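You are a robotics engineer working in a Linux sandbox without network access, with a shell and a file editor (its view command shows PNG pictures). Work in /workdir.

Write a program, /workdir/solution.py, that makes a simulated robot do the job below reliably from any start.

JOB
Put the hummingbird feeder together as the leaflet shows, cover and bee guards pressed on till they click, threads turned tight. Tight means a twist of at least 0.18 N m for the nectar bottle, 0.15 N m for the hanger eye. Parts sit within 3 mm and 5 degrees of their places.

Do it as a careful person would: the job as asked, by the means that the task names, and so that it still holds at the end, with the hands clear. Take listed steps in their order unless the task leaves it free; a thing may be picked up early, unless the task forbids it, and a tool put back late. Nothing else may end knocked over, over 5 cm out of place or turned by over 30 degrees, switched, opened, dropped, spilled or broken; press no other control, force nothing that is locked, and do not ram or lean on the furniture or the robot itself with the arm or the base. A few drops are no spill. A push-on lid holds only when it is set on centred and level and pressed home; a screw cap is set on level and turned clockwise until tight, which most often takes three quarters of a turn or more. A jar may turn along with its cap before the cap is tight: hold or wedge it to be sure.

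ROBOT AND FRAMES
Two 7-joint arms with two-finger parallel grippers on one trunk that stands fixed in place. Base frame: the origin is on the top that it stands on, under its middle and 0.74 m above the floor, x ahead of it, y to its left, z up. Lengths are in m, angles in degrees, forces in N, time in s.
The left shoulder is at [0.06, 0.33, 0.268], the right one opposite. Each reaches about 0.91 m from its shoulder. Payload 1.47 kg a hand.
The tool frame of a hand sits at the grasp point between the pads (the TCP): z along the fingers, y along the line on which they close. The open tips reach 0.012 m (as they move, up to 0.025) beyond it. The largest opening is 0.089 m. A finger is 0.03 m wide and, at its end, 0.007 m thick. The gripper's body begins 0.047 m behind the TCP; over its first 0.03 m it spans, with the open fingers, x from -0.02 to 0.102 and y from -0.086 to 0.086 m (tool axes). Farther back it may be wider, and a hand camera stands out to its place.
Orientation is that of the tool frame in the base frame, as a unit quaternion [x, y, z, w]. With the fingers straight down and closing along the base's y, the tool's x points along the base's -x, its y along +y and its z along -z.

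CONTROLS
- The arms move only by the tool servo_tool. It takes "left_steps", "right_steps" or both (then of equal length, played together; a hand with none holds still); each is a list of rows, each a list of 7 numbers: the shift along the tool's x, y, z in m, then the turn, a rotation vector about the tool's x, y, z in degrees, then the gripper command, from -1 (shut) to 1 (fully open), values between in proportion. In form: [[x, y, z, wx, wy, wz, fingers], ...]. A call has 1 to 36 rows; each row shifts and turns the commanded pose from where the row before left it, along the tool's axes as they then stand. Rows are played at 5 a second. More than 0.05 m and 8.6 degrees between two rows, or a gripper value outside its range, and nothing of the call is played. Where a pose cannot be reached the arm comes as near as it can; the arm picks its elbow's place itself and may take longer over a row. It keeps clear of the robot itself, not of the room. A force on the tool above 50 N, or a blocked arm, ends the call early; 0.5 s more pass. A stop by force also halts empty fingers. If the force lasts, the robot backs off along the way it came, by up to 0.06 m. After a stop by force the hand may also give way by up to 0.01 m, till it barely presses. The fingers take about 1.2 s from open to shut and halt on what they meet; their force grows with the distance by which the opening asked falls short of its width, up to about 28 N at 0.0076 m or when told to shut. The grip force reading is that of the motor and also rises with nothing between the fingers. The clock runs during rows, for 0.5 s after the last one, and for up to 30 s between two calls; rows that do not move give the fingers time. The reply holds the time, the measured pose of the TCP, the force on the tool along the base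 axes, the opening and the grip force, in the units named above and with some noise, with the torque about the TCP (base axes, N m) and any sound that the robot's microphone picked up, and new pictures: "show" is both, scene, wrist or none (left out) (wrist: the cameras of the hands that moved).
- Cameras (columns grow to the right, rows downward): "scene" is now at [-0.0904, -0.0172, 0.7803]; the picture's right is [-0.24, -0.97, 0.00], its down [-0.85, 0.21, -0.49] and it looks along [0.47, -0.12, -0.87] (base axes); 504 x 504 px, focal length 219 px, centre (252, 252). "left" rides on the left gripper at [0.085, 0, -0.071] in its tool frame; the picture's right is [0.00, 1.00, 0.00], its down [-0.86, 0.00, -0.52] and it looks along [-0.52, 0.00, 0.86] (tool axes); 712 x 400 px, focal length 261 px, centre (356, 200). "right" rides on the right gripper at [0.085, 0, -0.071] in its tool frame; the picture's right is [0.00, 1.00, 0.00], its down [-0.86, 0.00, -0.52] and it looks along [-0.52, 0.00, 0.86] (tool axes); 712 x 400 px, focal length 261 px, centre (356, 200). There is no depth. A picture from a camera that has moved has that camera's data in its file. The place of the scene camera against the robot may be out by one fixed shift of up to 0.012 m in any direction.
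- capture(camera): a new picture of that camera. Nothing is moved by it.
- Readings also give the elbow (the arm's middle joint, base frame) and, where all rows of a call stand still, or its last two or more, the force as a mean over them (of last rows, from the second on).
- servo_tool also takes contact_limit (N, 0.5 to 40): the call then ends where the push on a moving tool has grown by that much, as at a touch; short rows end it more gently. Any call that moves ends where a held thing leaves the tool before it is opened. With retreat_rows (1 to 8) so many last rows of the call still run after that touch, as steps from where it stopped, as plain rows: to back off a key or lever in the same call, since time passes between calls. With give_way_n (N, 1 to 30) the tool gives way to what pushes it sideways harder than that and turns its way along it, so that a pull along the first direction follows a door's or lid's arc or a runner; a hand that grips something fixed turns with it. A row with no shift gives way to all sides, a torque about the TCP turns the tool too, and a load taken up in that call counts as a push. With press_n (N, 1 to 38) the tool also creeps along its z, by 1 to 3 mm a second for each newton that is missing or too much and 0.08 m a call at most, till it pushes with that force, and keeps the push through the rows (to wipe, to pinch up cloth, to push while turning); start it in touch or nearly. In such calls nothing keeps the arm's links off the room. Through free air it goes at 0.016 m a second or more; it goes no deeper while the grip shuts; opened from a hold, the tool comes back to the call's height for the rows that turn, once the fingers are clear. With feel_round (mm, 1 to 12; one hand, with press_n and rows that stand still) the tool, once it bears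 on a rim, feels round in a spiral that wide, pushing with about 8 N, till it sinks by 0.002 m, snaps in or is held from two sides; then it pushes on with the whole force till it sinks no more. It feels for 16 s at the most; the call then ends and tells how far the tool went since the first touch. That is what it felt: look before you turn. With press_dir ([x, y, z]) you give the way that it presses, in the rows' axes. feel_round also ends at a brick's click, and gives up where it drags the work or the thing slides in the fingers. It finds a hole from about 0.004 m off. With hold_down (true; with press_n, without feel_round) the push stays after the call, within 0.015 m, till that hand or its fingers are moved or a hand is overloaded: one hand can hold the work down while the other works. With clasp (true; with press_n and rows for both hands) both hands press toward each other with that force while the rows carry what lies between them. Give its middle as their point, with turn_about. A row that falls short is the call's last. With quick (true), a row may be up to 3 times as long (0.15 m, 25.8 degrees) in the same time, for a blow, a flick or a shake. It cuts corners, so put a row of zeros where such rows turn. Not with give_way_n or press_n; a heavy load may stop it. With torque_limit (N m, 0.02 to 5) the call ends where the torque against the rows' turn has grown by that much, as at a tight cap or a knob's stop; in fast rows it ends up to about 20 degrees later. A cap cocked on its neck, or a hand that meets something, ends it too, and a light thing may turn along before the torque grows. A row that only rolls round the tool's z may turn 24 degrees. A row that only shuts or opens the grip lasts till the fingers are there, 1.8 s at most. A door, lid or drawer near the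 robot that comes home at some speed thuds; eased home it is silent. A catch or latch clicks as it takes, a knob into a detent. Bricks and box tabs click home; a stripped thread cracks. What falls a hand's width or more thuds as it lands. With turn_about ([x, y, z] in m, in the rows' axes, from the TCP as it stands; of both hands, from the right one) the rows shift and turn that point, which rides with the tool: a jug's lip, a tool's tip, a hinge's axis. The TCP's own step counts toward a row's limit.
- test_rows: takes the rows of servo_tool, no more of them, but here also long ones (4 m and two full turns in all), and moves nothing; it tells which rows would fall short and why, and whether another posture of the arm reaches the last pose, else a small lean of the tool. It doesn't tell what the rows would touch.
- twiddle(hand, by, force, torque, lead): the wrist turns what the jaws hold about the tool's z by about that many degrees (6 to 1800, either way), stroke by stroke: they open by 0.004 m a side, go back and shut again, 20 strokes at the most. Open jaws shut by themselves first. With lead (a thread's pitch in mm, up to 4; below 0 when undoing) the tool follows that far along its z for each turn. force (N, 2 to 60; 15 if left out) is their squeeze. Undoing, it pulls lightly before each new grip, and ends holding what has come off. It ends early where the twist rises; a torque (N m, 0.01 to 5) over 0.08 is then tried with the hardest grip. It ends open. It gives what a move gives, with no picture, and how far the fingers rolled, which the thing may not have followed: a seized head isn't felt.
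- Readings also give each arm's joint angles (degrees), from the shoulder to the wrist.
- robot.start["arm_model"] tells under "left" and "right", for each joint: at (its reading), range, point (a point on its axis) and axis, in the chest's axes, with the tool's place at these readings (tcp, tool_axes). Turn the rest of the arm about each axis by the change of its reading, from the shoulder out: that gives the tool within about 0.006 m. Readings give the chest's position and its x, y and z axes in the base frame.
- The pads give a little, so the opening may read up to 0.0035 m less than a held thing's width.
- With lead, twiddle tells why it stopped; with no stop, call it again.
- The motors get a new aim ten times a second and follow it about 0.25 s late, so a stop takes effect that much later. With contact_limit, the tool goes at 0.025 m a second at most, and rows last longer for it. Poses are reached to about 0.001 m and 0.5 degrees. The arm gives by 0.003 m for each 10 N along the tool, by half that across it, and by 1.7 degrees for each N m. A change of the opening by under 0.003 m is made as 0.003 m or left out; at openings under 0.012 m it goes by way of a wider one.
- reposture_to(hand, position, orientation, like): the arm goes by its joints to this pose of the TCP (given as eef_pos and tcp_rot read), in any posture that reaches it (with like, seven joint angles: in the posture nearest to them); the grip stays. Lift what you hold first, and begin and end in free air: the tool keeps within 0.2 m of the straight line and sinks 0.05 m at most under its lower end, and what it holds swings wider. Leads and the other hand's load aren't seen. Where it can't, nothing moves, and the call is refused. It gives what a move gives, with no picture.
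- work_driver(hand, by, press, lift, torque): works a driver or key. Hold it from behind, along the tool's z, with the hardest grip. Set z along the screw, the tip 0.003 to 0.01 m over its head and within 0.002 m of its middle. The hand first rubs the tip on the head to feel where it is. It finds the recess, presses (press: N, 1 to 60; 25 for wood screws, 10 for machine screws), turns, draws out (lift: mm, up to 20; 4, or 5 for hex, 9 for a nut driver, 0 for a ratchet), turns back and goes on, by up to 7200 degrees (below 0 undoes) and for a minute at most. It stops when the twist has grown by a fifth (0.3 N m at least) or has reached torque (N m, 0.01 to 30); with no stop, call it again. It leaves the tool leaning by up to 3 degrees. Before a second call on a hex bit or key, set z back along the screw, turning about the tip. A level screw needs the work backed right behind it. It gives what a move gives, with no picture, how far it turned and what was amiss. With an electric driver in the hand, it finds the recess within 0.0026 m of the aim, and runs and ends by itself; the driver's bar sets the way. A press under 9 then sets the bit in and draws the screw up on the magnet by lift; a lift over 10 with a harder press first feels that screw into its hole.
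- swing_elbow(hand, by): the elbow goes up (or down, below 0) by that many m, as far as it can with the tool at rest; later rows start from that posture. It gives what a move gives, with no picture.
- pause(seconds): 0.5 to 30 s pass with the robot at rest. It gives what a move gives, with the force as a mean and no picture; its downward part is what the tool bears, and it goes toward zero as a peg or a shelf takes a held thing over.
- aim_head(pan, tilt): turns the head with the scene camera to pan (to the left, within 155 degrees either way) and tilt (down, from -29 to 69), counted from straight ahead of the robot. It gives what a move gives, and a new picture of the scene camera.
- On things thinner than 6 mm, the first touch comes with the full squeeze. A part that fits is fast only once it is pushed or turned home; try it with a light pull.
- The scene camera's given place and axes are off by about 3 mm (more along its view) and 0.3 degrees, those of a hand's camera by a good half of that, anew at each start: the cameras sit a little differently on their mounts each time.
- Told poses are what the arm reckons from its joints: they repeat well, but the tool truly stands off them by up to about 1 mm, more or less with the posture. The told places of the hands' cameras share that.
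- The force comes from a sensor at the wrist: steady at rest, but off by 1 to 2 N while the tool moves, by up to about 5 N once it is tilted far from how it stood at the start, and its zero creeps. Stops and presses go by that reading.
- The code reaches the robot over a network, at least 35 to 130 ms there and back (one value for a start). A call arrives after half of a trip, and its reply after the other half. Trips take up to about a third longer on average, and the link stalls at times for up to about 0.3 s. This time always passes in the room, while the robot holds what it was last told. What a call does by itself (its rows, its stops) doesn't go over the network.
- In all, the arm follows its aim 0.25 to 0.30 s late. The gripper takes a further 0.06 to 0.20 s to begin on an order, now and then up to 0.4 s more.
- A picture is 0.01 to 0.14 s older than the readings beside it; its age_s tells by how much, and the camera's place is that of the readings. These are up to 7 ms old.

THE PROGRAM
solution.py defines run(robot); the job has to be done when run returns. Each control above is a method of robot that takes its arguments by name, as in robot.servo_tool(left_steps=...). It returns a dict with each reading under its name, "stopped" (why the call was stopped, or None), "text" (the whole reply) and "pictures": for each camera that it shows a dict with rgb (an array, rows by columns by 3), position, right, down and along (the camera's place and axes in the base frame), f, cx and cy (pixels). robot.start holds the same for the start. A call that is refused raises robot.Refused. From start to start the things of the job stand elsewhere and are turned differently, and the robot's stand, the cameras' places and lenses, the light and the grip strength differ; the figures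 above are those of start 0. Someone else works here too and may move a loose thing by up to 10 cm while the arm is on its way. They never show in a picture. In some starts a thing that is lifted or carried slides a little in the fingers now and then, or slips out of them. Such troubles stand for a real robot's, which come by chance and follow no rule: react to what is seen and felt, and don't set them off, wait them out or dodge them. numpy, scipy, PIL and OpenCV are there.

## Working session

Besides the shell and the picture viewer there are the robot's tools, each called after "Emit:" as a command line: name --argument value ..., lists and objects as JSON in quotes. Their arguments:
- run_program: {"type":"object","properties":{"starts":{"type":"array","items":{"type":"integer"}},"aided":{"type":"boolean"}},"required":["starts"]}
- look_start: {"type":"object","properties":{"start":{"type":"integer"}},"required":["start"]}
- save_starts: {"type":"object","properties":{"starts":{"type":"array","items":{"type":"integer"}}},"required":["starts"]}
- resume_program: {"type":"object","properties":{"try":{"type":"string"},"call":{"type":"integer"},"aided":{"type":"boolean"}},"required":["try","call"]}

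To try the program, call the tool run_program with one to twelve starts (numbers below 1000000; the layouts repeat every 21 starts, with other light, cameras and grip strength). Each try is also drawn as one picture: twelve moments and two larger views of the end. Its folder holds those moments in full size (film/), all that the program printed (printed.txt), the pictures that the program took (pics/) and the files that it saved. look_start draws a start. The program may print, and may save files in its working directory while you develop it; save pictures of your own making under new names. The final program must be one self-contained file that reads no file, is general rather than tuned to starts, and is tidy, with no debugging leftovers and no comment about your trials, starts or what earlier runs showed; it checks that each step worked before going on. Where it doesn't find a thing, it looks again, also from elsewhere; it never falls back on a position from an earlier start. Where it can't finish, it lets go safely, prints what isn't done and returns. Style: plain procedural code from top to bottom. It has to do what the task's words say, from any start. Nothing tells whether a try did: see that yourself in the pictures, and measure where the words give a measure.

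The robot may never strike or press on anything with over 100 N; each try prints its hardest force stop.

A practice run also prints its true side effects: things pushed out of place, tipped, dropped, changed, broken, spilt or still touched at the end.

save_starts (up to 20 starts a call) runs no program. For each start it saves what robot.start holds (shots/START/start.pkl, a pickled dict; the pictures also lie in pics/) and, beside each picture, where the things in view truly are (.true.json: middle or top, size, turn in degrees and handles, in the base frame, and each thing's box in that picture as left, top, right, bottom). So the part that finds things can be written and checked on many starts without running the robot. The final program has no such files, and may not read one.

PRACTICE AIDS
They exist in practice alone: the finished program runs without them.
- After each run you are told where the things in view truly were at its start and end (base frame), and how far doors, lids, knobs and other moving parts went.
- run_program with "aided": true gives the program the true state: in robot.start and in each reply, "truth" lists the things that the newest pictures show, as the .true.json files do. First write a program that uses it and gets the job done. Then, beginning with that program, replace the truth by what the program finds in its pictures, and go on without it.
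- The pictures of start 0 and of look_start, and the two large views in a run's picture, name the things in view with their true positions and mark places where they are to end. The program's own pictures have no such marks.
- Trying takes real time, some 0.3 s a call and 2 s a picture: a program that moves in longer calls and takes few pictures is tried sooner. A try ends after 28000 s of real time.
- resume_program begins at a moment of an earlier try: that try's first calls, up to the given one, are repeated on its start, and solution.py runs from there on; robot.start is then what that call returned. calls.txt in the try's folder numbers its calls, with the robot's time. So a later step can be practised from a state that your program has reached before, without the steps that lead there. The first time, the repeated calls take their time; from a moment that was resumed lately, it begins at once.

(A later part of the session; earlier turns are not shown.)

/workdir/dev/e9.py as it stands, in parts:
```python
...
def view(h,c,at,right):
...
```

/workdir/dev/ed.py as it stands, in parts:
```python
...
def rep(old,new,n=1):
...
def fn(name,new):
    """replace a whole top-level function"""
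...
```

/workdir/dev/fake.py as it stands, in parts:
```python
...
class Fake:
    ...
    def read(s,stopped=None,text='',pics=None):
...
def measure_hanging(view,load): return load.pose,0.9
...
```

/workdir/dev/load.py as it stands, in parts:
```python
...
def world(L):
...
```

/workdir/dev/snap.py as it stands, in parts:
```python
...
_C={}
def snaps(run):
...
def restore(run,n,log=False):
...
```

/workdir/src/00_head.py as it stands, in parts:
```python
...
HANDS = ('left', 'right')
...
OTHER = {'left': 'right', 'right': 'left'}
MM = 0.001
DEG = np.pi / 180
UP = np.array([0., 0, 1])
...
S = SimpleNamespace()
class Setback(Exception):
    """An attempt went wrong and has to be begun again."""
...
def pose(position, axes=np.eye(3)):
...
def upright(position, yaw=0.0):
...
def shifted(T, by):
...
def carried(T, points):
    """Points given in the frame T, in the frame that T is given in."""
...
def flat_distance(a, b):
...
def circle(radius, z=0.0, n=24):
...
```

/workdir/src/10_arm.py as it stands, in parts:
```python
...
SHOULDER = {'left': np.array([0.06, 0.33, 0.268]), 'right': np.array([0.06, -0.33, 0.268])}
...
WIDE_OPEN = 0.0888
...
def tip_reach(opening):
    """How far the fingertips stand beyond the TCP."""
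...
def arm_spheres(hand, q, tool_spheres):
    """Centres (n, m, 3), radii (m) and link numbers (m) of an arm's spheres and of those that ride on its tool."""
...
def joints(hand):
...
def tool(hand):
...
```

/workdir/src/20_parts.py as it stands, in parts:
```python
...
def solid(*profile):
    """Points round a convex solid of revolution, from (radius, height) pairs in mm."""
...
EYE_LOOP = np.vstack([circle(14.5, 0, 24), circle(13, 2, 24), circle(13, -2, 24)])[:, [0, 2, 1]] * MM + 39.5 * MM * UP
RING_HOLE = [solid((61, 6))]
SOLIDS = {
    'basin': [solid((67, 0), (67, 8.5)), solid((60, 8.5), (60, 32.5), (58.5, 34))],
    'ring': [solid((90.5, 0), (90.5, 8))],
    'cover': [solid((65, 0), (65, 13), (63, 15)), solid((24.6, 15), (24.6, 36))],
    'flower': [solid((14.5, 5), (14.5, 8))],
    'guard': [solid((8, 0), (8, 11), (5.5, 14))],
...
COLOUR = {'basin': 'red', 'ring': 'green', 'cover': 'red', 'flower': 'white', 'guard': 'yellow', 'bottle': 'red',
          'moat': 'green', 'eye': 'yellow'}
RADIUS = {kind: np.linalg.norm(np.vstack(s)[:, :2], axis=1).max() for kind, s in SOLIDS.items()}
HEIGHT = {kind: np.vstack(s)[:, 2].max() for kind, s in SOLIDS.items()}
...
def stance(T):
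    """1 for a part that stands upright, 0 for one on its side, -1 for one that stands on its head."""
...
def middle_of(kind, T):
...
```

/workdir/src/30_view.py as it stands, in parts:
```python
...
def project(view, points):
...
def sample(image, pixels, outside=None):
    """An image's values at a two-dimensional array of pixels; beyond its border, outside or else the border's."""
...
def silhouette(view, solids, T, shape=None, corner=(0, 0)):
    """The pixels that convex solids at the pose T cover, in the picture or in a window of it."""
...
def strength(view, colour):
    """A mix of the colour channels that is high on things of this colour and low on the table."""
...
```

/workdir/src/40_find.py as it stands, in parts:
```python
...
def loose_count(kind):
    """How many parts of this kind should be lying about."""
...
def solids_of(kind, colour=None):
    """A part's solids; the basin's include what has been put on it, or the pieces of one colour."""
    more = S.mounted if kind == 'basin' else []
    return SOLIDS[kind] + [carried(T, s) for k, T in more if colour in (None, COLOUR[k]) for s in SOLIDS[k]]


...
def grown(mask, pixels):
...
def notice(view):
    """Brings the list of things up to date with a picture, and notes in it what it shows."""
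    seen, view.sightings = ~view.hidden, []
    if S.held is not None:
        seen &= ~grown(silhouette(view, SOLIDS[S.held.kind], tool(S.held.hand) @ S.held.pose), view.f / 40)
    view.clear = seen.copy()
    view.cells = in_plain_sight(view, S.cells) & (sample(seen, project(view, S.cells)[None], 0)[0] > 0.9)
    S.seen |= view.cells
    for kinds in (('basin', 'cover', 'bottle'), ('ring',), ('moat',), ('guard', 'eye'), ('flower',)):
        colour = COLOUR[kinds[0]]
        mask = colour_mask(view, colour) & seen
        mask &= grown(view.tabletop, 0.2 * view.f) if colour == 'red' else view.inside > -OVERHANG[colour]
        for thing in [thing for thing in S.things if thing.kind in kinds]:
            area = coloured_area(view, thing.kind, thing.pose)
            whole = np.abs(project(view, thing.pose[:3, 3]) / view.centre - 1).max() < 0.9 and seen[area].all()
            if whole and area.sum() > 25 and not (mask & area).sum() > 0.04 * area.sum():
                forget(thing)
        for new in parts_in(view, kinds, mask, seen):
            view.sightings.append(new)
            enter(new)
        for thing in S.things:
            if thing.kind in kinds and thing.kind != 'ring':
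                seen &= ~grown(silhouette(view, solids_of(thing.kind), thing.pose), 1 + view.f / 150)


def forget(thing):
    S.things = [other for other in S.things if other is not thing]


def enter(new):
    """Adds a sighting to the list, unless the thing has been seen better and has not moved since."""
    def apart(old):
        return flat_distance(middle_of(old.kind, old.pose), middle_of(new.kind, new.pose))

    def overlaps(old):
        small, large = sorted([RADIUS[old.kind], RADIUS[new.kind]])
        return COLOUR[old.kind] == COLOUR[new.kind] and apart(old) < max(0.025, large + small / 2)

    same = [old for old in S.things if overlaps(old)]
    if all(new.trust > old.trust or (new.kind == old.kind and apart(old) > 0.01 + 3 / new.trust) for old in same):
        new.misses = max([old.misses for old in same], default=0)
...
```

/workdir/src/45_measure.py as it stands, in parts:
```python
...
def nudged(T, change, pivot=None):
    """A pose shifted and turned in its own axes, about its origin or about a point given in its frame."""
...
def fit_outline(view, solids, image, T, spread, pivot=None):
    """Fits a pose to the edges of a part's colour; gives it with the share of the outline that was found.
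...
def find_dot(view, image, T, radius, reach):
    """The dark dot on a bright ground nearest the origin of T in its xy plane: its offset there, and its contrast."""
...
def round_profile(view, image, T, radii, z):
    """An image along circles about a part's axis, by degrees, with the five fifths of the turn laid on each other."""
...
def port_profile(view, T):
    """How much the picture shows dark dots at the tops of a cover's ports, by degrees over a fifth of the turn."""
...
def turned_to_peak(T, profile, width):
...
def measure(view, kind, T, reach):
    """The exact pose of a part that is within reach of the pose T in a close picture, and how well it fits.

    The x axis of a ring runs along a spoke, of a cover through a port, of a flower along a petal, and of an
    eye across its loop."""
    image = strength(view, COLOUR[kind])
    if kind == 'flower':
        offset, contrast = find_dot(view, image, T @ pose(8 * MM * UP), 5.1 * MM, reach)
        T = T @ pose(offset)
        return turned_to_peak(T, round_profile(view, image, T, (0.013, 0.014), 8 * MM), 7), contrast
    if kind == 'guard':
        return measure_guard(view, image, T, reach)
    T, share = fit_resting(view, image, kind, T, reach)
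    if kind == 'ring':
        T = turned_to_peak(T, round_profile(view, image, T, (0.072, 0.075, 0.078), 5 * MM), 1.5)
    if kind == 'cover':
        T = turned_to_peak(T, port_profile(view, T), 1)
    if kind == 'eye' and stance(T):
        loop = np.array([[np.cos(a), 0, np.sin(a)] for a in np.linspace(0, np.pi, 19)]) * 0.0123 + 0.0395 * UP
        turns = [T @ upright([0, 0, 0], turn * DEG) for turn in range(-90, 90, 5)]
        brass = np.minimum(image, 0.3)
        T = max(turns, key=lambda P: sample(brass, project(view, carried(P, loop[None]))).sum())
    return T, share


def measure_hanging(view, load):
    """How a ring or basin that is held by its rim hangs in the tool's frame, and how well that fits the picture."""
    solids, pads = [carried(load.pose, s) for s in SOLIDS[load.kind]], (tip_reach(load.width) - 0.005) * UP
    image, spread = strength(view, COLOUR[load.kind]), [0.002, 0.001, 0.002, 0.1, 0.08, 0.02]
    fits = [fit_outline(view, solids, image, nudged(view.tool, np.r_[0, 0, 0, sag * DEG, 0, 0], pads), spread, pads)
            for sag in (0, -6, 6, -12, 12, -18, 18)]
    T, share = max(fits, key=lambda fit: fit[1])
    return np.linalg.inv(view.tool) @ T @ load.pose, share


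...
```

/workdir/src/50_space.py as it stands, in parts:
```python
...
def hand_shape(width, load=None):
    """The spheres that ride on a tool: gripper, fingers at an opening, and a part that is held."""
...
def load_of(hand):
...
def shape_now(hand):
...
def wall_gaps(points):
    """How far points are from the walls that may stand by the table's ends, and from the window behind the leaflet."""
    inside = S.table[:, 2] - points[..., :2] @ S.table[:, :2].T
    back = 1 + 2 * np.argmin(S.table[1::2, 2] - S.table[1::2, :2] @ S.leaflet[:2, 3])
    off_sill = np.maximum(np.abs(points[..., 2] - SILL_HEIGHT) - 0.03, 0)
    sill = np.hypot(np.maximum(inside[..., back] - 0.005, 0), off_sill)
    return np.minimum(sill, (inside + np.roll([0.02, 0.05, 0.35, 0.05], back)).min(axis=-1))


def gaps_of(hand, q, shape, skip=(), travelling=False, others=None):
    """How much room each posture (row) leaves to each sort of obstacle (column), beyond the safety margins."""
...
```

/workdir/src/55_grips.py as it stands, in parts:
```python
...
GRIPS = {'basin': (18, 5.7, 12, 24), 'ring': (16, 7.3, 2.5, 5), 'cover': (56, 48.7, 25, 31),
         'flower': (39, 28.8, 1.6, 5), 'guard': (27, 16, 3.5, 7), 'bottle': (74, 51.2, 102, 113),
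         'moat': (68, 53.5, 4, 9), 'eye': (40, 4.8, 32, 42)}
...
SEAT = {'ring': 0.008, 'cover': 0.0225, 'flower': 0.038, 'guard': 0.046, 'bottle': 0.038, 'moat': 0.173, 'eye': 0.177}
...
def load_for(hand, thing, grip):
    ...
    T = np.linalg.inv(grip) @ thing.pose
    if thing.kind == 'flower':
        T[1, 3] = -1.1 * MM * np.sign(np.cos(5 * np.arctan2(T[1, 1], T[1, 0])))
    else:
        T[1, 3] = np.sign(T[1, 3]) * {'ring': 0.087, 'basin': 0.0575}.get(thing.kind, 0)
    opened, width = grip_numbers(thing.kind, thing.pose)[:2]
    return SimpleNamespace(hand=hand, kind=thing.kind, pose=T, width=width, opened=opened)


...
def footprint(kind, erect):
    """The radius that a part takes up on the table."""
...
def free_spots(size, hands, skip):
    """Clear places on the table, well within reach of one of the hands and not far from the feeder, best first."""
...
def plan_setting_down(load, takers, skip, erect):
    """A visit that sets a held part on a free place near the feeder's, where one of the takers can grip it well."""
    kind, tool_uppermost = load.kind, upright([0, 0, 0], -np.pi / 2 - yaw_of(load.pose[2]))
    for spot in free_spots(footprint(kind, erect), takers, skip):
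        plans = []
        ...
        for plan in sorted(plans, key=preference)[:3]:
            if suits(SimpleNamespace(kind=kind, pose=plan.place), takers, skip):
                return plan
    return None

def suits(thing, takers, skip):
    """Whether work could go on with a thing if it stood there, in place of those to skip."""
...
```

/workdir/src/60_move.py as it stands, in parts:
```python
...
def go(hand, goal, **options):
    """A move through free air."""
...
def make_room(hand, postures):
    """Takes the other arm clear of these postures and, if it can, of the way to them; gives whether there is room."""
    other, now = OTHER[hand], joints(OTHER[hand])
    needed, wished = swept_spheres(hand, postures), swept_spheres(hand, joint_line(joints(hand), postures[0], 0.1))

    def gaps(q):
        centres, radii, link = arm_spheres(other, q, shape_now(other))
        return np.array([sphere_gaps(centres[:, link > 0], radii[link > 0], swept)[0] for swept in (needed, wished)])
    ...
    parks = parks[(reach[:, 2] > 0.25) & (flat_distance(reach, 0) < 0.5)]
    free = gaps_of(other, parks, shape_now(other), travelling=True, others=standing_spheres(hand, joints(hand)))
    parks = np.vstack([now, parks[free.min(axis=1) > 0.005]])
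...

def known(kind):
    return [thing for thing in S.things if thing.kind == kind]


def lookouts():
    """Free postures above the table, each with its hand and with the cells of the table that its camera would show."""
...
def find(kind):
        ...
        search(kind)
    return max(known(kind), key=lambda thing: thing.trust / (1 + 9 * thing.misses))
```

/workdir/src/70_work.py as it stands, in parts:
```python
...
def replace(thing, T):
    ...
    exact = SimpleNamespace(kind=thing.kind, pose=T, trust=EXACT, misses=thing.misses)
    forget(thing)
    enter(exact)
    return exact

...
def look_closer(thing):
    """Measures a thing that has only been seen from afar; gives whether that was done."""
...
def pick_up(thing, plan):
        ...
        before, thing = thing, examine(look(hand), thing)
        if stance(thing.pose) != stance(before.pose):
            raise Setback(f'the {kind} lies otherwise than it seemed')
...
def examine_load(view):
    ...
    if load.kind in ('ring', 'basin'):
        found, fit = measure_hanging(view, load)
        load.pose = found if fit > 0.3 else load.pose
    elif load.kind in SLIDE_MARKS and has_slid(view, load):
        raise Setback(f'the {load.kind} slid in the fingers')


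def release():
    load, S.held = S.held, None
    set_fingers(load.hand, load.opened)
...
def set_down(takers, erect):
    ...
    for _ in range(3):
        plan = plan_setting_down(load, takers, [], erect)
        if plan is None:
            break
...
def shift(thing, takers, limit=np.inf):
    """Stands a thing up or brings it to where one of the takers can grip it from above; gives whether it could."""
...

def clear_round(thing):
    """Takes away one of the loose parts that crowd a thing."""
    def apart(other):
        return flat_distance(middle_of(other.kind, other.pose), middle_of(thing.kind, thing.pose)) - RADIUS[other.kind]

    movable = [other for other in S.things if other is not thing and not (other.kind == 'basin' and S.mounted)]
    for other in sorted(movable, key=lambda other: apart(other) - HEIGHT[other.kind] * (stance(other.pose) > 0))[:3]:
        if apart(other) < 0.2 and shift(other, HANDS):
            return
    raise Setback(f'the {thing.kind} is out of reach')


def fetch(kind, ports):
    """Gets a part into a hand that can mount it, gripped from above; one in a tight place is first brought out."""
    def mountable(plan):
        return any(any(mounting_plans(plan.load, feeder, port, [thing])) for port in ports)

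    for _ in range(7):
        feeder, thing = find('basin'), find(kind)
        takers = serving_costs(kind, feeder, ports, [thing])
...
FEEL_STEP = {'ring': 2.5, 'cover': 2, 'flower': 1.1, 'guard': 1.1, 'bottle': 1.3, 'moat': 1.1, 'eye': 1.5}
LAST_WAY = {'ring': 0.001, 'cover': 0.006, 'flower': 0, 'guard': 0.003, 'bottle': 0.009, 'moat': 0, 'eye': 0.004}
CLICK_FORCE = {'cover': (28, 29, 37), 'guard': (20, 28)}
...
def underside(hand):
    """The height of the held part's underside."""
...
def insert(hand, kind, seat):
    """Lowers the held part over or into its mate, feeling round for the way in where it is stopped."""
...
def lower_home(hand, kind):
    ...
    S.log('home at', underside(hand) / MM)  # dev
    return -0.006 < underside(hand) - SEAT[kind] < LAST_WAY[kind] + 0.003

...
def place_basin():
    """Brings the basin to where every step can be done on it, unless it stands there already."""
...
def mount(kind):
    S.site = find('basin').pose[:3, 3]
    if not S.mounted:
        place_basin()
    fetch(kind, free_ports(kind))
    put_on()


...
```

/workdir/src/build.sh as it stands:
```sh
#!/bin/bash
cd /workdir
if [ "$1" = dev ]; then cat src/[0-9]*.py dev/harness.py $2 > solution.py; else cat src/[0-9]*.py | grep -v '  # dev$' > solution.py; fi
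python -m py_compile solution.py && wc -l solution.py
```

```bash
cd /workdir; cat > tmp/t1.py <<'EOF'
exec(open('/workdir/dev/snap.py').read())
import re
D=[];ims=[]
for d in sorted(glob.glob('/workdir/runs/034*'))[:6]:
    r,s=snaps(d)
    for x in s:
        st=x['state']; ld=st['held']
        if ld is not None and ld.kind=='flower' and x['cam']!='scene' and len(ims)<12:
            v=restore(d,x['n']); T=v.tool; P=T@ld.pose
            h=[t for t in x['truth'] if t['name']=='feeder flower' and np.linalg.norm(t['centre']-P[:3,3])<0.02]
            off,c=find_dot(v,strength(v,'white'),P@pose(0.008*UP),0.0051,0.003)
            print('w %.1f believed y %.1f'%(ld.width/MM,ld.pose[1,3]/MM),'truth',np.round((h[0]['centre']-T[:3,3])@T[:3,:3]/MM,1),'hole',np.round(carried(ld.pose,off)/MM,1),round(c,2))
            p=project(v,carried(T,[ld.pose[0,3],0,0.02])); im=cv2.warpAffine(v.raw[...,::-1],np.array([[0.4,0,p[0]-50],[0,0.4,p[1]-50]]),(250,250),flags=cv2.INTER_CUBIC|cv2.WARP_INVERSE_MAP); cv2.line(im,(125,0),(125,250),(0,0,255)); ims.append(im)
    _C.clear()
cv2.imwrite('tmp/a.png',np.vstack([np.hstack(ims[:6]),np.hstack(ims[6:])]))
for kind in ('flower','guard','bottle','moat','eye','cover'):
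  n=[]
  for f in glob.glob('/workdir/runs/0[23][47]*/log.txt'):
    for blk in open(f).read().split('> put_on ')[1:]:
        if blk.startswith(kind): n.append(blk.split('> mount')[0].count('hover err'))
  print(kind,np.bincount(n))
EOF
python tmp/t1.py
```

```text
w 28.1 believed y -1.1 truth [ 0.1 -0.3 23.1] hole [-1.2  3.7 26.6] 0.02
w 27.6 believed y -1.1 truth [-0.4 -0.2 22.5] hole [ 0.3 -1.1 26.4] 0
w 28.3 believed y 1.1 truth [ 0.  -0.1 22.2] hole [-0.9 -0.1 26.6] 0.17
w 28.3 believed y 1.1 truth [-12.7   0.4  22.7] hole [-14.4   1.1  26.9] 0
w 28.3 believed y 1.1 truth [-0.5 -0.1 22.6] hole [-1.2 -0.2 26.4] 0.14
w 28.3 believed y -1.1 truth [-1.   0.5 22.1] hole [-1.1  0.  25.9] 0.66
w 28.3 believed y 1.1 truth [ 1.3  0.1 22.3] hole [-1.1  0.1 26.1] 0.29
w 27.9 believed y 1.1 truth [ 0.8 -0.5 22.3] hole [-0.8  0.1 26. ] 0.31
w 28.3 believed y -1.1 truth [-0.5 -0.3 22.1] hole [-1.6  0.2 26.4] 0.12
w 28.3 believed y 1.1 truth [-0.2 -0.2 22.3] hole [-0.   1.1 26.5] 0
w 28.3 believed y -1.1 truth [ 0.  -0.6 21.6] hole [-1.7  0.1 26.1] 0.4
w 28.9 believed y -1.1 truth [-0.3  0.1 22.5] hole [-0.5 -0.4 26.3] 0.13
flower [  2 112]
guard [  0 107]
bottle [ 2 18  0  1]
moat [ 0 19]
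eye [ 0 19]
cover [ 0 23]
```

View /workdir/tmp/a.png

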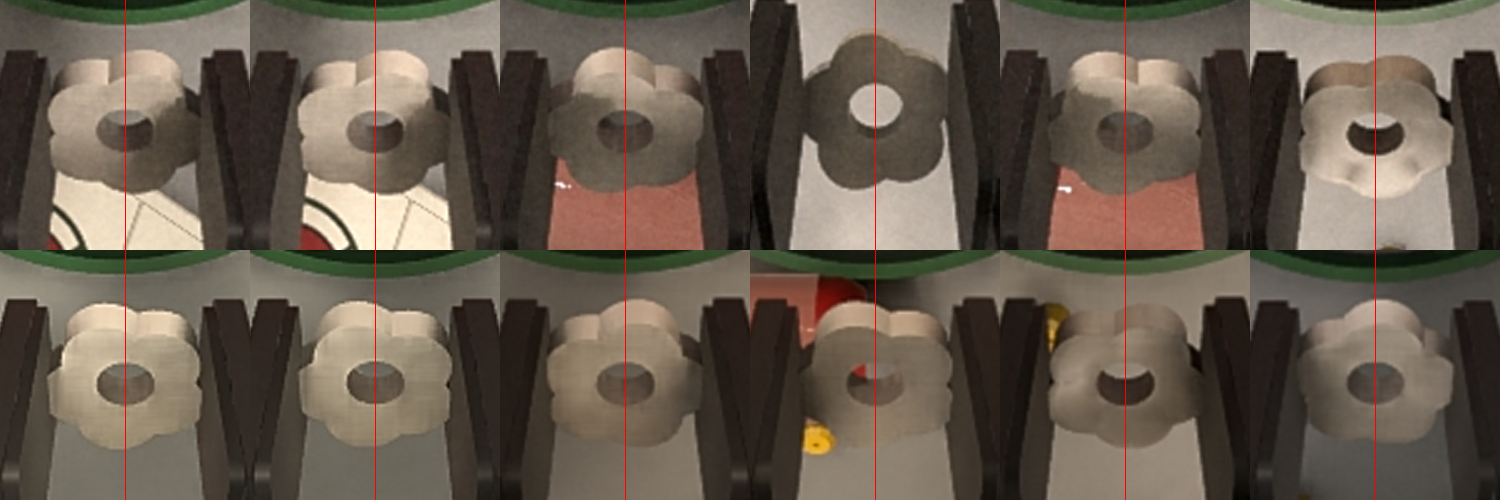

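```bash
cd /workdir; cat > tmp/e3.py <<'EOF'
import sys
sys.path.insert(0,'dev')
from ed import *
# flower
rep('''        T = T @ pose(offset)
        return turned_to_peak(T, round_profile(view, image, T, (0.013, 0.014), 8 * MM), 7), contrast
''','''        rim = sample(image, project(view, carried(T, offset + [circle(r, 8 * MM, 360) for r in (0.014, 0.015)])))
        return T @ upright(offset, np.angle(rim.sum(axis=0) @ np.exp(5j * DEG * np.arange(360))) / 5), contrast
''')
rep('''    if thing.kind == 'flower':
        T[1, 3] = -1.1 * MM * np.sign(np.cos(5 * np.arctan2(T[1, 1], T[1, 0])))
    else:
        T[1, 3] = np.sign(T[1, 3]) * {'ring': 0.087, 'basin': 0.0575}.get(thing.kind, 0)
''','''    T[1, 3] = np.sign(T[1, 3]) * {'ring': 0.087, 'basin': 0.0575}.get(thing.kind, 0)
''')
rep("'flower': (39, 28.8, 1.6, 5)","'flower': (39, 28, 1.6, 5)")
rep("kind=thing.kind, pose=T, width=width, opened=opened)","kind=thing.kind, pose=T, gripped=T, width=width, opened=opened)")
# ring
fn('measure_hanging','''def measure_hanging(view, load):
    """How a ring or basin that is held by its rim hangs in the tool's frame, and how well that fits the picture."""
    solids, pads = [carried(load.gripped, s) for s in SOLIDS[load.kind]], (tip_reach(load.width) - 0.005) * UP
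    image, spread = strength(view, COLOUR[load.kind]), [0.002, 0.001, 0.0004, 0.1, 0.08, 0.02]
    fits = [fit_outline(view, solids, image, nudged(view.tool, np.r_[0, 0, 0, sag * DEG, 0, 0], pads), spread, pads)
            for sag in (0, -6, 6, -12, 12, -18, 18)]
    T, share = max(fits, key=lambda fit: fit[1])
    return np.linalg.inv(view.tool) @ T @ load.gripped, share
''')
rep("LAST_WAY = {'ring': 0.001,","LAST_WAY = {'ring': 0.008,")
rep("return -0.006 < underside(hand) - SEAT[kind]","return -0.008 < underside(hand) - SEAT[kind]")
# cover
rep('''        raise Setback(f'the {load.kind} slid in the fingers')
''','''        raise Setback(f'the {load.kind} slid in the fingers')
    if load.kind == 'cover':
        profile = port_profile(view, view.tool @ load.pose)
        load.pose = turned_to_peak(load.pose, profile, 1) if profile.max() > 1.5 else load.pose
''')
# stud
rep('''RING_HOLE = [solid((61, 6))]
''','''RING_HOLE = [solid((61, 6))]
ROUND_STUD = [solid((7, 135), (7, 155))]
''')
rep('''    more = S.mounted if kind == 'basin' else []
    return SOLIDS[kind] + [carried(T, s) for k, T in more if colour in (None, COLOUR[k]) for s in SOLIDS[k]]
''','''    pieces = [(kind, np.eye(4))] + (S.mounted if kind == 'basin' else [])
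    return [carried(T, s) for k, T in pieces if colour in (None, COLOUR[k])
            for s in SOLIDS[k] + ROUND_STUD * (k == 'bottle' and colour is None)]
''')
rep('''    """A part's solids; the basin's include what has been put on it, or the pieces of one colour."""''',
    '''    """A part's solids, all of them or those of one colour; the basin's include what has been put on it."""''')
rep("silhouette(view, SOLIDS[S.held.kind], tool(S.held.hand) @ S.held.pose)","silhouette(view, solids_of(S.held.kind), tool(S.held.hand) @ S.held.pose)")
# surplus sightings
rep('''                seen &= ~grown(silhouette(view, solids_of(thing.kind), thing.pose), 1 + view.f / 150)
''','''                seen &= ~grown(silhouette(view, solids_of(thing.kind), thing.pose), 1 + view.f / 150)
    drop_surplus()


def known(kind):
    """The things of a kind, the likeliest first."""
    things = [thing for thing in S.things if thing.kind == kind]
    return sorted(things, key=lambda thing: -thing.trust / (1 + 9 * thing.misses))


def drop_surplus():
    """Forgets poor sightings of a kind of part when all of that kind have been seen much better."""
    for kind in COLOUR:
        count, things = loose_count(kind), known(kind)
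        for thing in things[count:]:
            if thing.trust < min([1200 if count else np.inf] + [other.trust for other in things[:count]]) / 4:
                forget(thing)
''')
rep('''def known(kind):
    return [thing for thing in S.things if thing.kind == kind]


''','')
rep("    return max(known(kind), key=lambda thing: thing.trust / (1 + 9 * thing.misses))","    return known(kind)[0]")
rep('''    forget(thing)
    go(hand, shifted(S.aim[hand], 0.012 * UP), step=0.006)''','''    forget(thing)
    drop_surplus()
    go(hand, shifted(S.aim[hand], 0.012 * UP), step=0.006)''')
# clearing
fn('clear_round','''def clear_round(thing):
    """Takes away one of the loose parts that crowd a thing; if that has been done before, chance has a share."""
    def apart(other):
        return flat_distance(middle_of(other.kind, other.pose), middle_of(thing.kind, thing.pose)) - RADIUS[other.kind]

    def rank(other):
        return apart(other) - HEIGHT[other.kind] * (stance(other.pose) > 0) + 0.1 * S.shifts * S.random.random()

    near = [other for other in S.things if other is not thing and apart(other) < 0.2]
    for other in sorted([other for other in near if not (other.kind == 'basin' and S.mounted)], key=rank)[:4]:
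        if shift(other, HANDS) or look_closer(other):
            return
    raise Setback(f'the {thing.kind} is out of reach')


def uncover():
    """Stands up the bottle if it lies on the table, as it may hide a small part; gives whether it did."""
    return any(not stance(bottle.pose) and shift(bottle, HANDS) for bottle in known('bottle')[:1])
''')
rep('''    if not S.mounted:
        place_basin()
''','''    if not S.mounted:
        place_basin()
    if S.setbacks > 2 and kind in ('flower', 'guard', 'eye'):
        uncover()
''')
rep('''    """Stands up the bottle if it lies on the table, as it may hide a small part; gives whether it did."""
    return any(not stance(bottle.pose) and shift(bottle, HANDS) for bottle in known('bottle')[:1])
''','''    """Stands the bottle up if it lies on the table, where it may hide or hem in a small part."""
    for bottle in known('bottle')[:1]:
        if not stance(bottle.pose):
            shift(bottle, HANDS)
''')
# setting down
rep('''        plan = plan_setting_down(load, takers, [], erect)
''','''        plan = plan_setting_down(load, takers, [], erect) or plan_setting_down(load, [], [], erect)
''')
rep('''where one of the takers can grip it well."""''','''where one of any takers can grip it well."""''')
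rep("free_spots(footprint(kind, erect), takers, skip):","free_spots(footprint(kind, erect), takers or [load.hand], skip):")
rep("            if suits(SimpleNamespace(kind=kind, pose=plan.place), takers, skip):","            if not takers or suits(SimpleNamespace(kind=kind, pose=plan.place), takers, skip):")
rep("np.maximum(inside[..., back] - 0.005, 0)","np.maximum(inside[..., back] - 0.022, 0)")
EOF
python tmp/e3.py; src/build.sh dev; cat dev/load.py | head -40; python - <<'EOF'
exec(open('/workdir/dev/load.py').read())
for L in range(21):
    world(L); back=1+2*np.argmin(S.table[1::2,2]-S.table[1::2,:2]@S.leaflet[:2,3]); print(L,[round(float(S.table[back,2]-S.table[back,:2]@SHOULDER[h][:2]),3) for h in HANDS],end=' | ')
EOF
```

```text
2357 solution.py
import glob, sys
sys.path.insert(0,'/workdir/dev')
for _f in sorted(glob.glob('/workdir/src/[0-9]*.py')): exec(compile(open(_f).read(),_f,'exec'))
from data import TRUTH, views as rawviews
from mont import mont
import time, pickle
np.set_printoptions(precision=3,suppress=True,linewidth=170)
def blank():
    S.mount={h:CAMERA_MOUNT for h in HANDS}; S.log=lambda *a: None; S.shifts=0; S.dead_ends=[]; S.falls={}; S.setbacks=0; S.random=np.random.default_rng(0); S.last_hand='right'; S.mountings={h:[] for h in HANDS}; S.cells=level_grid(np.zeros(3),1.2,0.025).reshape(-1,3); S.seen=np.zeros(len(S.cells),bool); S.leaflet=None; S.things=[]; S.mounted=[]; S.held=None
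    S.table=np.array([[1,0,0.3],[0,1,0.25],[-1,0,0.15],[0,-1,0.25]]); S.table_colour={c:np.full(3,120.) for c in ('scene',)+HANDS}
def getviews(L,idx):
    out=[]; V=rawviews(L)
    for i in idx:
        c,r,t=V[i]; S.reading=r; out.append(read_view(c['name'],c))
    return out
def world(L):
    ROOM=pickle.load(open('/workdir/tmp/room.pkl','rb')); blank(); S.table,S.leaflet=ROOM[L]; S.reading=rawviews(L)[8][1]
    for t in TRUTH[L]:
        k=t['kind']; y=t['yaw']*DEG
        if k=='leaflet': S.leaflet=upright(np.r_[t['p'][:2],0],y); continue
        T=lying(k,t['p'],y-(np.pi/2 if k=='eye' else np.pi)) if k in('eye','bottle') else upright(np.r_[t['p'][:2],0],y+{'flower':54,'ring':90,'cover':90}.get(k,0)*DEG)
        S.things.append(SimpleNamespace(kind=k,pose=T,trust=100,misses=0))
    S.cells=S.cells[inside_table(S.cells)>0.01]; S.seen=np.ones(len(S.cells),bool)
    S.upright={h:upright_postures(h) for h in HANDS}
0 [0.105, 0.765] | 1 [0.748, 0.288] | 2 [0.755, 0.095] | 3 [0.299, 0.766] | 4 [0.711, 0.244] | 5 [0.648, 0.188] | 6 [0.698, 0.238] | 7 [0.748, 0.288] | 8 [0.765, 0.105] | 9 [0.765, 0.105] | 10 [0.765, 0.105] | 11 [0.105, 0.765] | 12 [0.445, 0.445] | 13 [0.661, 0.194] | 14 [0.661, 0.194] | 15 [0.748, 0.288] | 16 [0.495, 0.495] | 17 [0.661, 0.194] | 18 [0.651, 0.184] | 19 [0.648, 0.188] | 20 [0.761, 0.294] | 
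```

```bash
cd /workdir; cat > tmp/t1.py <<'EOF'
exec(open('/workdir/dev/snap.py').read())
np.set_printoptions(precision=1)
for d in sorted(glob.glob('/workdir/runs/034*')+glob.glob('/workdir/runs/027*')):
    r,s=snaps(d); g=None; out=[]
    for x in s:
        ld=x['state']['held']
        if ld is None: g=None
        if ld is not None and ld.kind=='ring' and x['cam']!='scene':
            v=restore(d,x['n']); ld=S.held; g=ld.pose if g is None else g; ld.gripped=g
            P,sh=measure_hanging(v,ld); t=[t for t in v.truth if t['name']=='perch ring'][0]
            out.append('%s tilt %.0f/%d sh %.1f'%((np.array(t['centre'])-carried(v.tool@P,0.006*UP))@v.tool[:3,:3]/MM,np.arccos((v.tool@P)[2,2])/DEG,t['tilt'],sh))
    print(d[-3:],*out,sep=' | '); _C.clear()
EOF
python tmp/t1.py; cd dev; time timeout 500 python fake.py 0 2 8 9 10 11 20 3
```

```text
120 | [-0.4  0.3  1.6] tilt 0/0 sh 0.8 | [-0.9 -0.3  1.2] tilt 0/1 sh 0.8
121 | [ 0.1 -0.6  1.6] tilt 0/0 sh 0.8 | [0.1 0.2 3.2] tilt 0/1 sh 0.8
122 | [-1.  -0.7  1.5] tilt 0/0 sh 0.7 | [-0.3  0.1  2.4] tilt 0/0 sh 0.6
123 | [-0.2  0.4  1.9] tilt 1/0 sh 0.8 | [-1.   0.4  1. ] tilt 0/1 sh 0.8
124 | [0.4 0.1 0.8] tilt 1/0 sh 0.8 | [0.5 0.6 0.3] tilt 0/1 sh 0.7 | [1.  0.3 0.3] tilt 1/0 sh 0.8 | [-0.5 -0.6  0.9] tilt 0/1 sh 0.7 | [0.6 0.9 5.2] tilt 2/0 sh 0.7 | [-0.4  0.2  1.8] tilt 3/2 sh 0.7
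125 | [-0.2  0.1  1. ] tilt 0/0 sh 0.8 | [-0.3 -0.   1.4] tilt 0/0 sh 0.7
126 | [-0.3 -0.3  2. ] tilt 0/0 sh 0.7 | [-0.1  0.5  1.9] tilt 0/0 sh 0.6
127 | [ 0.4 -0.6  2.2] tilt 0/0 sh 0.7 | [ 0.2 -0.7  1.5] tilt 0/1 sh 0.7
128 | [-0.1  0.1  1.9] tilt 1/0 sh 0.7 | [-0.8 -0.6  1.3] tilt 0/0 sh 0.6
129 | [-0.3 -0.7  2.6] tilt 1/0 sh 0.8 | [-0.5 -0.6  2.7] tilt 0/1 sh 0.7
130 | [-0.7  0.2  1.2] tilt 0/0 sh 0.8 | [-0.4  0.1  1. ] tilt 0/0 sh 0.8
131 | [-0.5 -0.4  0.6] tilt 0/0 sh 0.8 | [-0.4 -0.4  0.9] tilt 0/1 sh 0.8
132 | [-0.2 -0.3  0.9] tilt 0/0 sh 0.7 | [-0.2 -0.3  1.7] tilt 0/1 sh 0.8
133 | [-0.5  0.5  1.3] tilt 0/0 sh 0.7 | [0.  0.4 1. ] tilt 0/1 sh 0.8
134 | [0.6 0.1 1.9] tilt 0/0 sh 0.8 | [-0.6  0.6  1.3] tilt 0/0 sh 0.7
135 | [-0.2 -0.   2.3] tilt 0/0 sh 0.7 | [0.9 0.6 1.3] tilt 1/1 sh 0.8
136 | [-0.7 -0.3  1.8] tilt 0/0 sh 0.8 | [-0.2 -0.4  1.7] tilt 0/1 sh 0.8
137 | [ 0.7 -0.7  3. ] tilt 0/0 sh 0.7 | [ 0.7 -1.   3. ] tilt 0/0 sh 0.6
138 | [-0.1  0.5  2.3] tilt 0/0 sh 0.8 | [ 0.4 -1.4  6.7] tilt 3/1 sh 0.7
139 | [-1.   0.6  1. ] tilt 0/0 sh 0.7 | [-0.3 -0.4  1.1] tilt 0/0 sh 0.8
140 | [0.3 0.  1.9] tilt 0/0 sh 0.8 | [ 0.1 -0.8  0.5] tilt 0/0 sh 0.8
141 | [-0.3  0.2  2.1] tilt 0/0 sh 0.8 | [0.2 0.1 1.6] tilt 0/0 sh 0.8
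142 | [-0.8 -0.2  2. ] tilt 0/0 sh 0.8 | [ 0.1 -0.3  1.8] tilt 1/1 sh 0.6
143 | [-1.1  0.5  2. ] tilt 1/0 sh 0.8 | [-0.8  0.5  1.5] tilt 0/1 sh 0.7
0 ok n=15 t=771 cpu=34 high=0.27 shifts=6 search=0  {'the eye needs another grip': 1}
2 ok n=15 t=741 cpu=30 high=0.27 shifts=5 search=0  
8 ok n=15 t=750 cpu=25 high=0.27 shifts=5 search=0  
9 ok n=15 t=708 cpu=23 high=0.27 shifts=4 search=0  
10 ok n=15 t=790 cpu=30 high=0.27 shifts=4 search=0  {'no place to set the bottle down': 1}
11 ok n=15 t=664 cpu=18 high=0.27 shifts=2 search=0  
20 ok n=15 t=741 cpu=36 high=0.28 shifts=3 search=0  
3 ok n=15 t=784 cpu=29 high=0.27 shifts=6 search=0 {'wall': -0.004} 
real	1m55.903s
user	3m44.775s
sys	0m0.769s
```

```bash
cd /workdir; cat > tmp/e4.py <<'EOF'
import sys
sys.path.insert(0,'dev')
from ed import *
rep('''        load.pose = found if fit > 0.3 else load.pose
''','''        if fit > 0.3:
            load.pose = found if found[:3, 2] @ load.gripped[:3, 2] < np.cos(4.5 * DEG) else load.gripped
''')
EOF
python tmp/e4.py; grep -B4 -A1 HIT tmp/fake/3.txt | head -12 | cut -c1-160; grep -B7 -A5 SETBACK tmp/fake/10.txt | cut -c1-160
```

```text
  541 > shift bottle [ 0.48 -0.43  0.03] inf
  541 > pick_up bottle [ 0.48 -0.43] left lean 57 cost 0.51 [ 62  40   0 114   3 -32  -1]
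  542 > follow right 1 [ -14    0    0   94    0   84 -137]
  543 > follow left 1 [ 62  40   0 114   3 -32  -1]
  543 HIT wall left -0.00 [0.61 0.06 0.36]
  557 > set_down ['right'] True
  483 > put_on guard right
  483 > follow right 1 [ 66  12   0 117   0  50  72]
  503 > mount bottle =====
  503 > shift bottle [-0.18 -0.03  0.03] inf
  503 > pick_up bottle [-0.18 -0.03] left lean 45 cost 0.91 [150  11  35 155 106 -54 -18]
  504 > follow left 2 [150  11  35 155 106 -54 -18]
  521 > set_down ['left', 'right'] True
  521 SETBACK no place to set the bottle down
  521 > recover
  521 > set_down ['left'] False
  521 > follow right 1 [ 42   8   0  65   0 105  71]
  524 > follow left 3 [  -5   50   22   66    2  106 -153]
  547 > mount bottle =====
```

```bash
cd /workdir; cat > tmp/e4.py <<'EOF'
import sys
sys.path.insert(0,'dev')
from ed import *
rep("        if stance(thing.pose) != stance(before.pose):","        if thing.pose[:3, 2] @ before.pose[:3, 2] < 0.5:")
rep('''    other, now = OTHER[hand], joints(OTHER[hand])
''','''    other = OTHER[hand]
    now, shape = joints(other), hand_shape(WIDE_OPEN, load_of(other))
''')
rep("arm_spheres(other, q, shape_now(other))","arm_spheres(other, q, shape)")
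rep("gaps_of(other, parks, shape_now(other), travelling","gaps_of(other, parks, shape, travelling")
EOF
python tmp/e4.py; cd dev;  time timeout 570 python fake.py 3 10 21:39
```

```text
3 ok n=15 t=784 cpu=33 high=0.27 shifts=6 search=0  
10 ok n=15 t=760 cpu=36 high=0.35 shifts=4 search=0  {'the bottle lies otherwise than it seemed': 1}
21 ok n=15 t=720 cpu=28 high=0.27 shifts=4 search=0  
22 ok n=15 t=1014 cpu=123 high=1.07 shifts=3 search=0  {'no free way for the right arm': 3}
23 ok n=15 t=720 cpu=34 high=0.28 shifts=4 search=0 {'leaflet': -0.002} 
24 ok n=15 t=830 cpu=50 high=0.27 shifts=5 search=0  
25 ok n=15 t=684 cpu=36 high=0.27 shifts=2 search=0 {'fixed': -0.001} {'no free way for the right arm': 1}
26 ok n=15 t=656 cpu=28 high=0.27 shifts=3 search=0  
27 ok n=15 t=892 cpu=75 high=0.27 shifts=6 search=0  {'the cover slipped': 1, 'the guard slipped': 1, 'the eye slipped': 1}
28 ok n=15 t=740 cpu=41 high=0.27 shifts=4 search=0  
29 ok n=15 t=756 cpu=43 high=0.27 shifts=5 search=0  
30 ok n=15 t=1233 cpu=142 high=0.41 shifts=7 search=0  {'the ring slipped': 1, 'the ring cannot be mounted with this grip': 1, 'the flower slipped': 4, 'the flower needs another grip': 1, 'no free way for the right arm': 1, 'the guard slipped': 2, 'the bottle slipped': 1}
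31 ok n=15 t=819 cpu=69 high=0.28 shifts=4 search=0 {'fixed': -0.004} 
32 ok n=15 t=765 cpu=41 high=0.27 shifts=5 search=0  
33 ok n=15 t=842 cpu=63 high=0.27 shifts=6 search=0 {'fixed': -0.006} {'the flower slipped': 1, 'the bottle slipped': 1}
34 ok n=15 t=796 cpu=57 high=0.27 shifts=6 search=0  {'the flower slipped': 1, 'the eye slipped': 1}
35 ok n=15 t=726 cpu=34 high=0.32 shifts=5 search=0  {'the guard is not where it was': 1}
36 ok n=15 t=721 cpu=39 high=0.27 shifts=5 search=0  
real	9m30.013s
user	0m0.341s
sys	0m0.099s
```

```bash
cd /workdir; src/build.sh dev
```

```text
2359 solution.py
```

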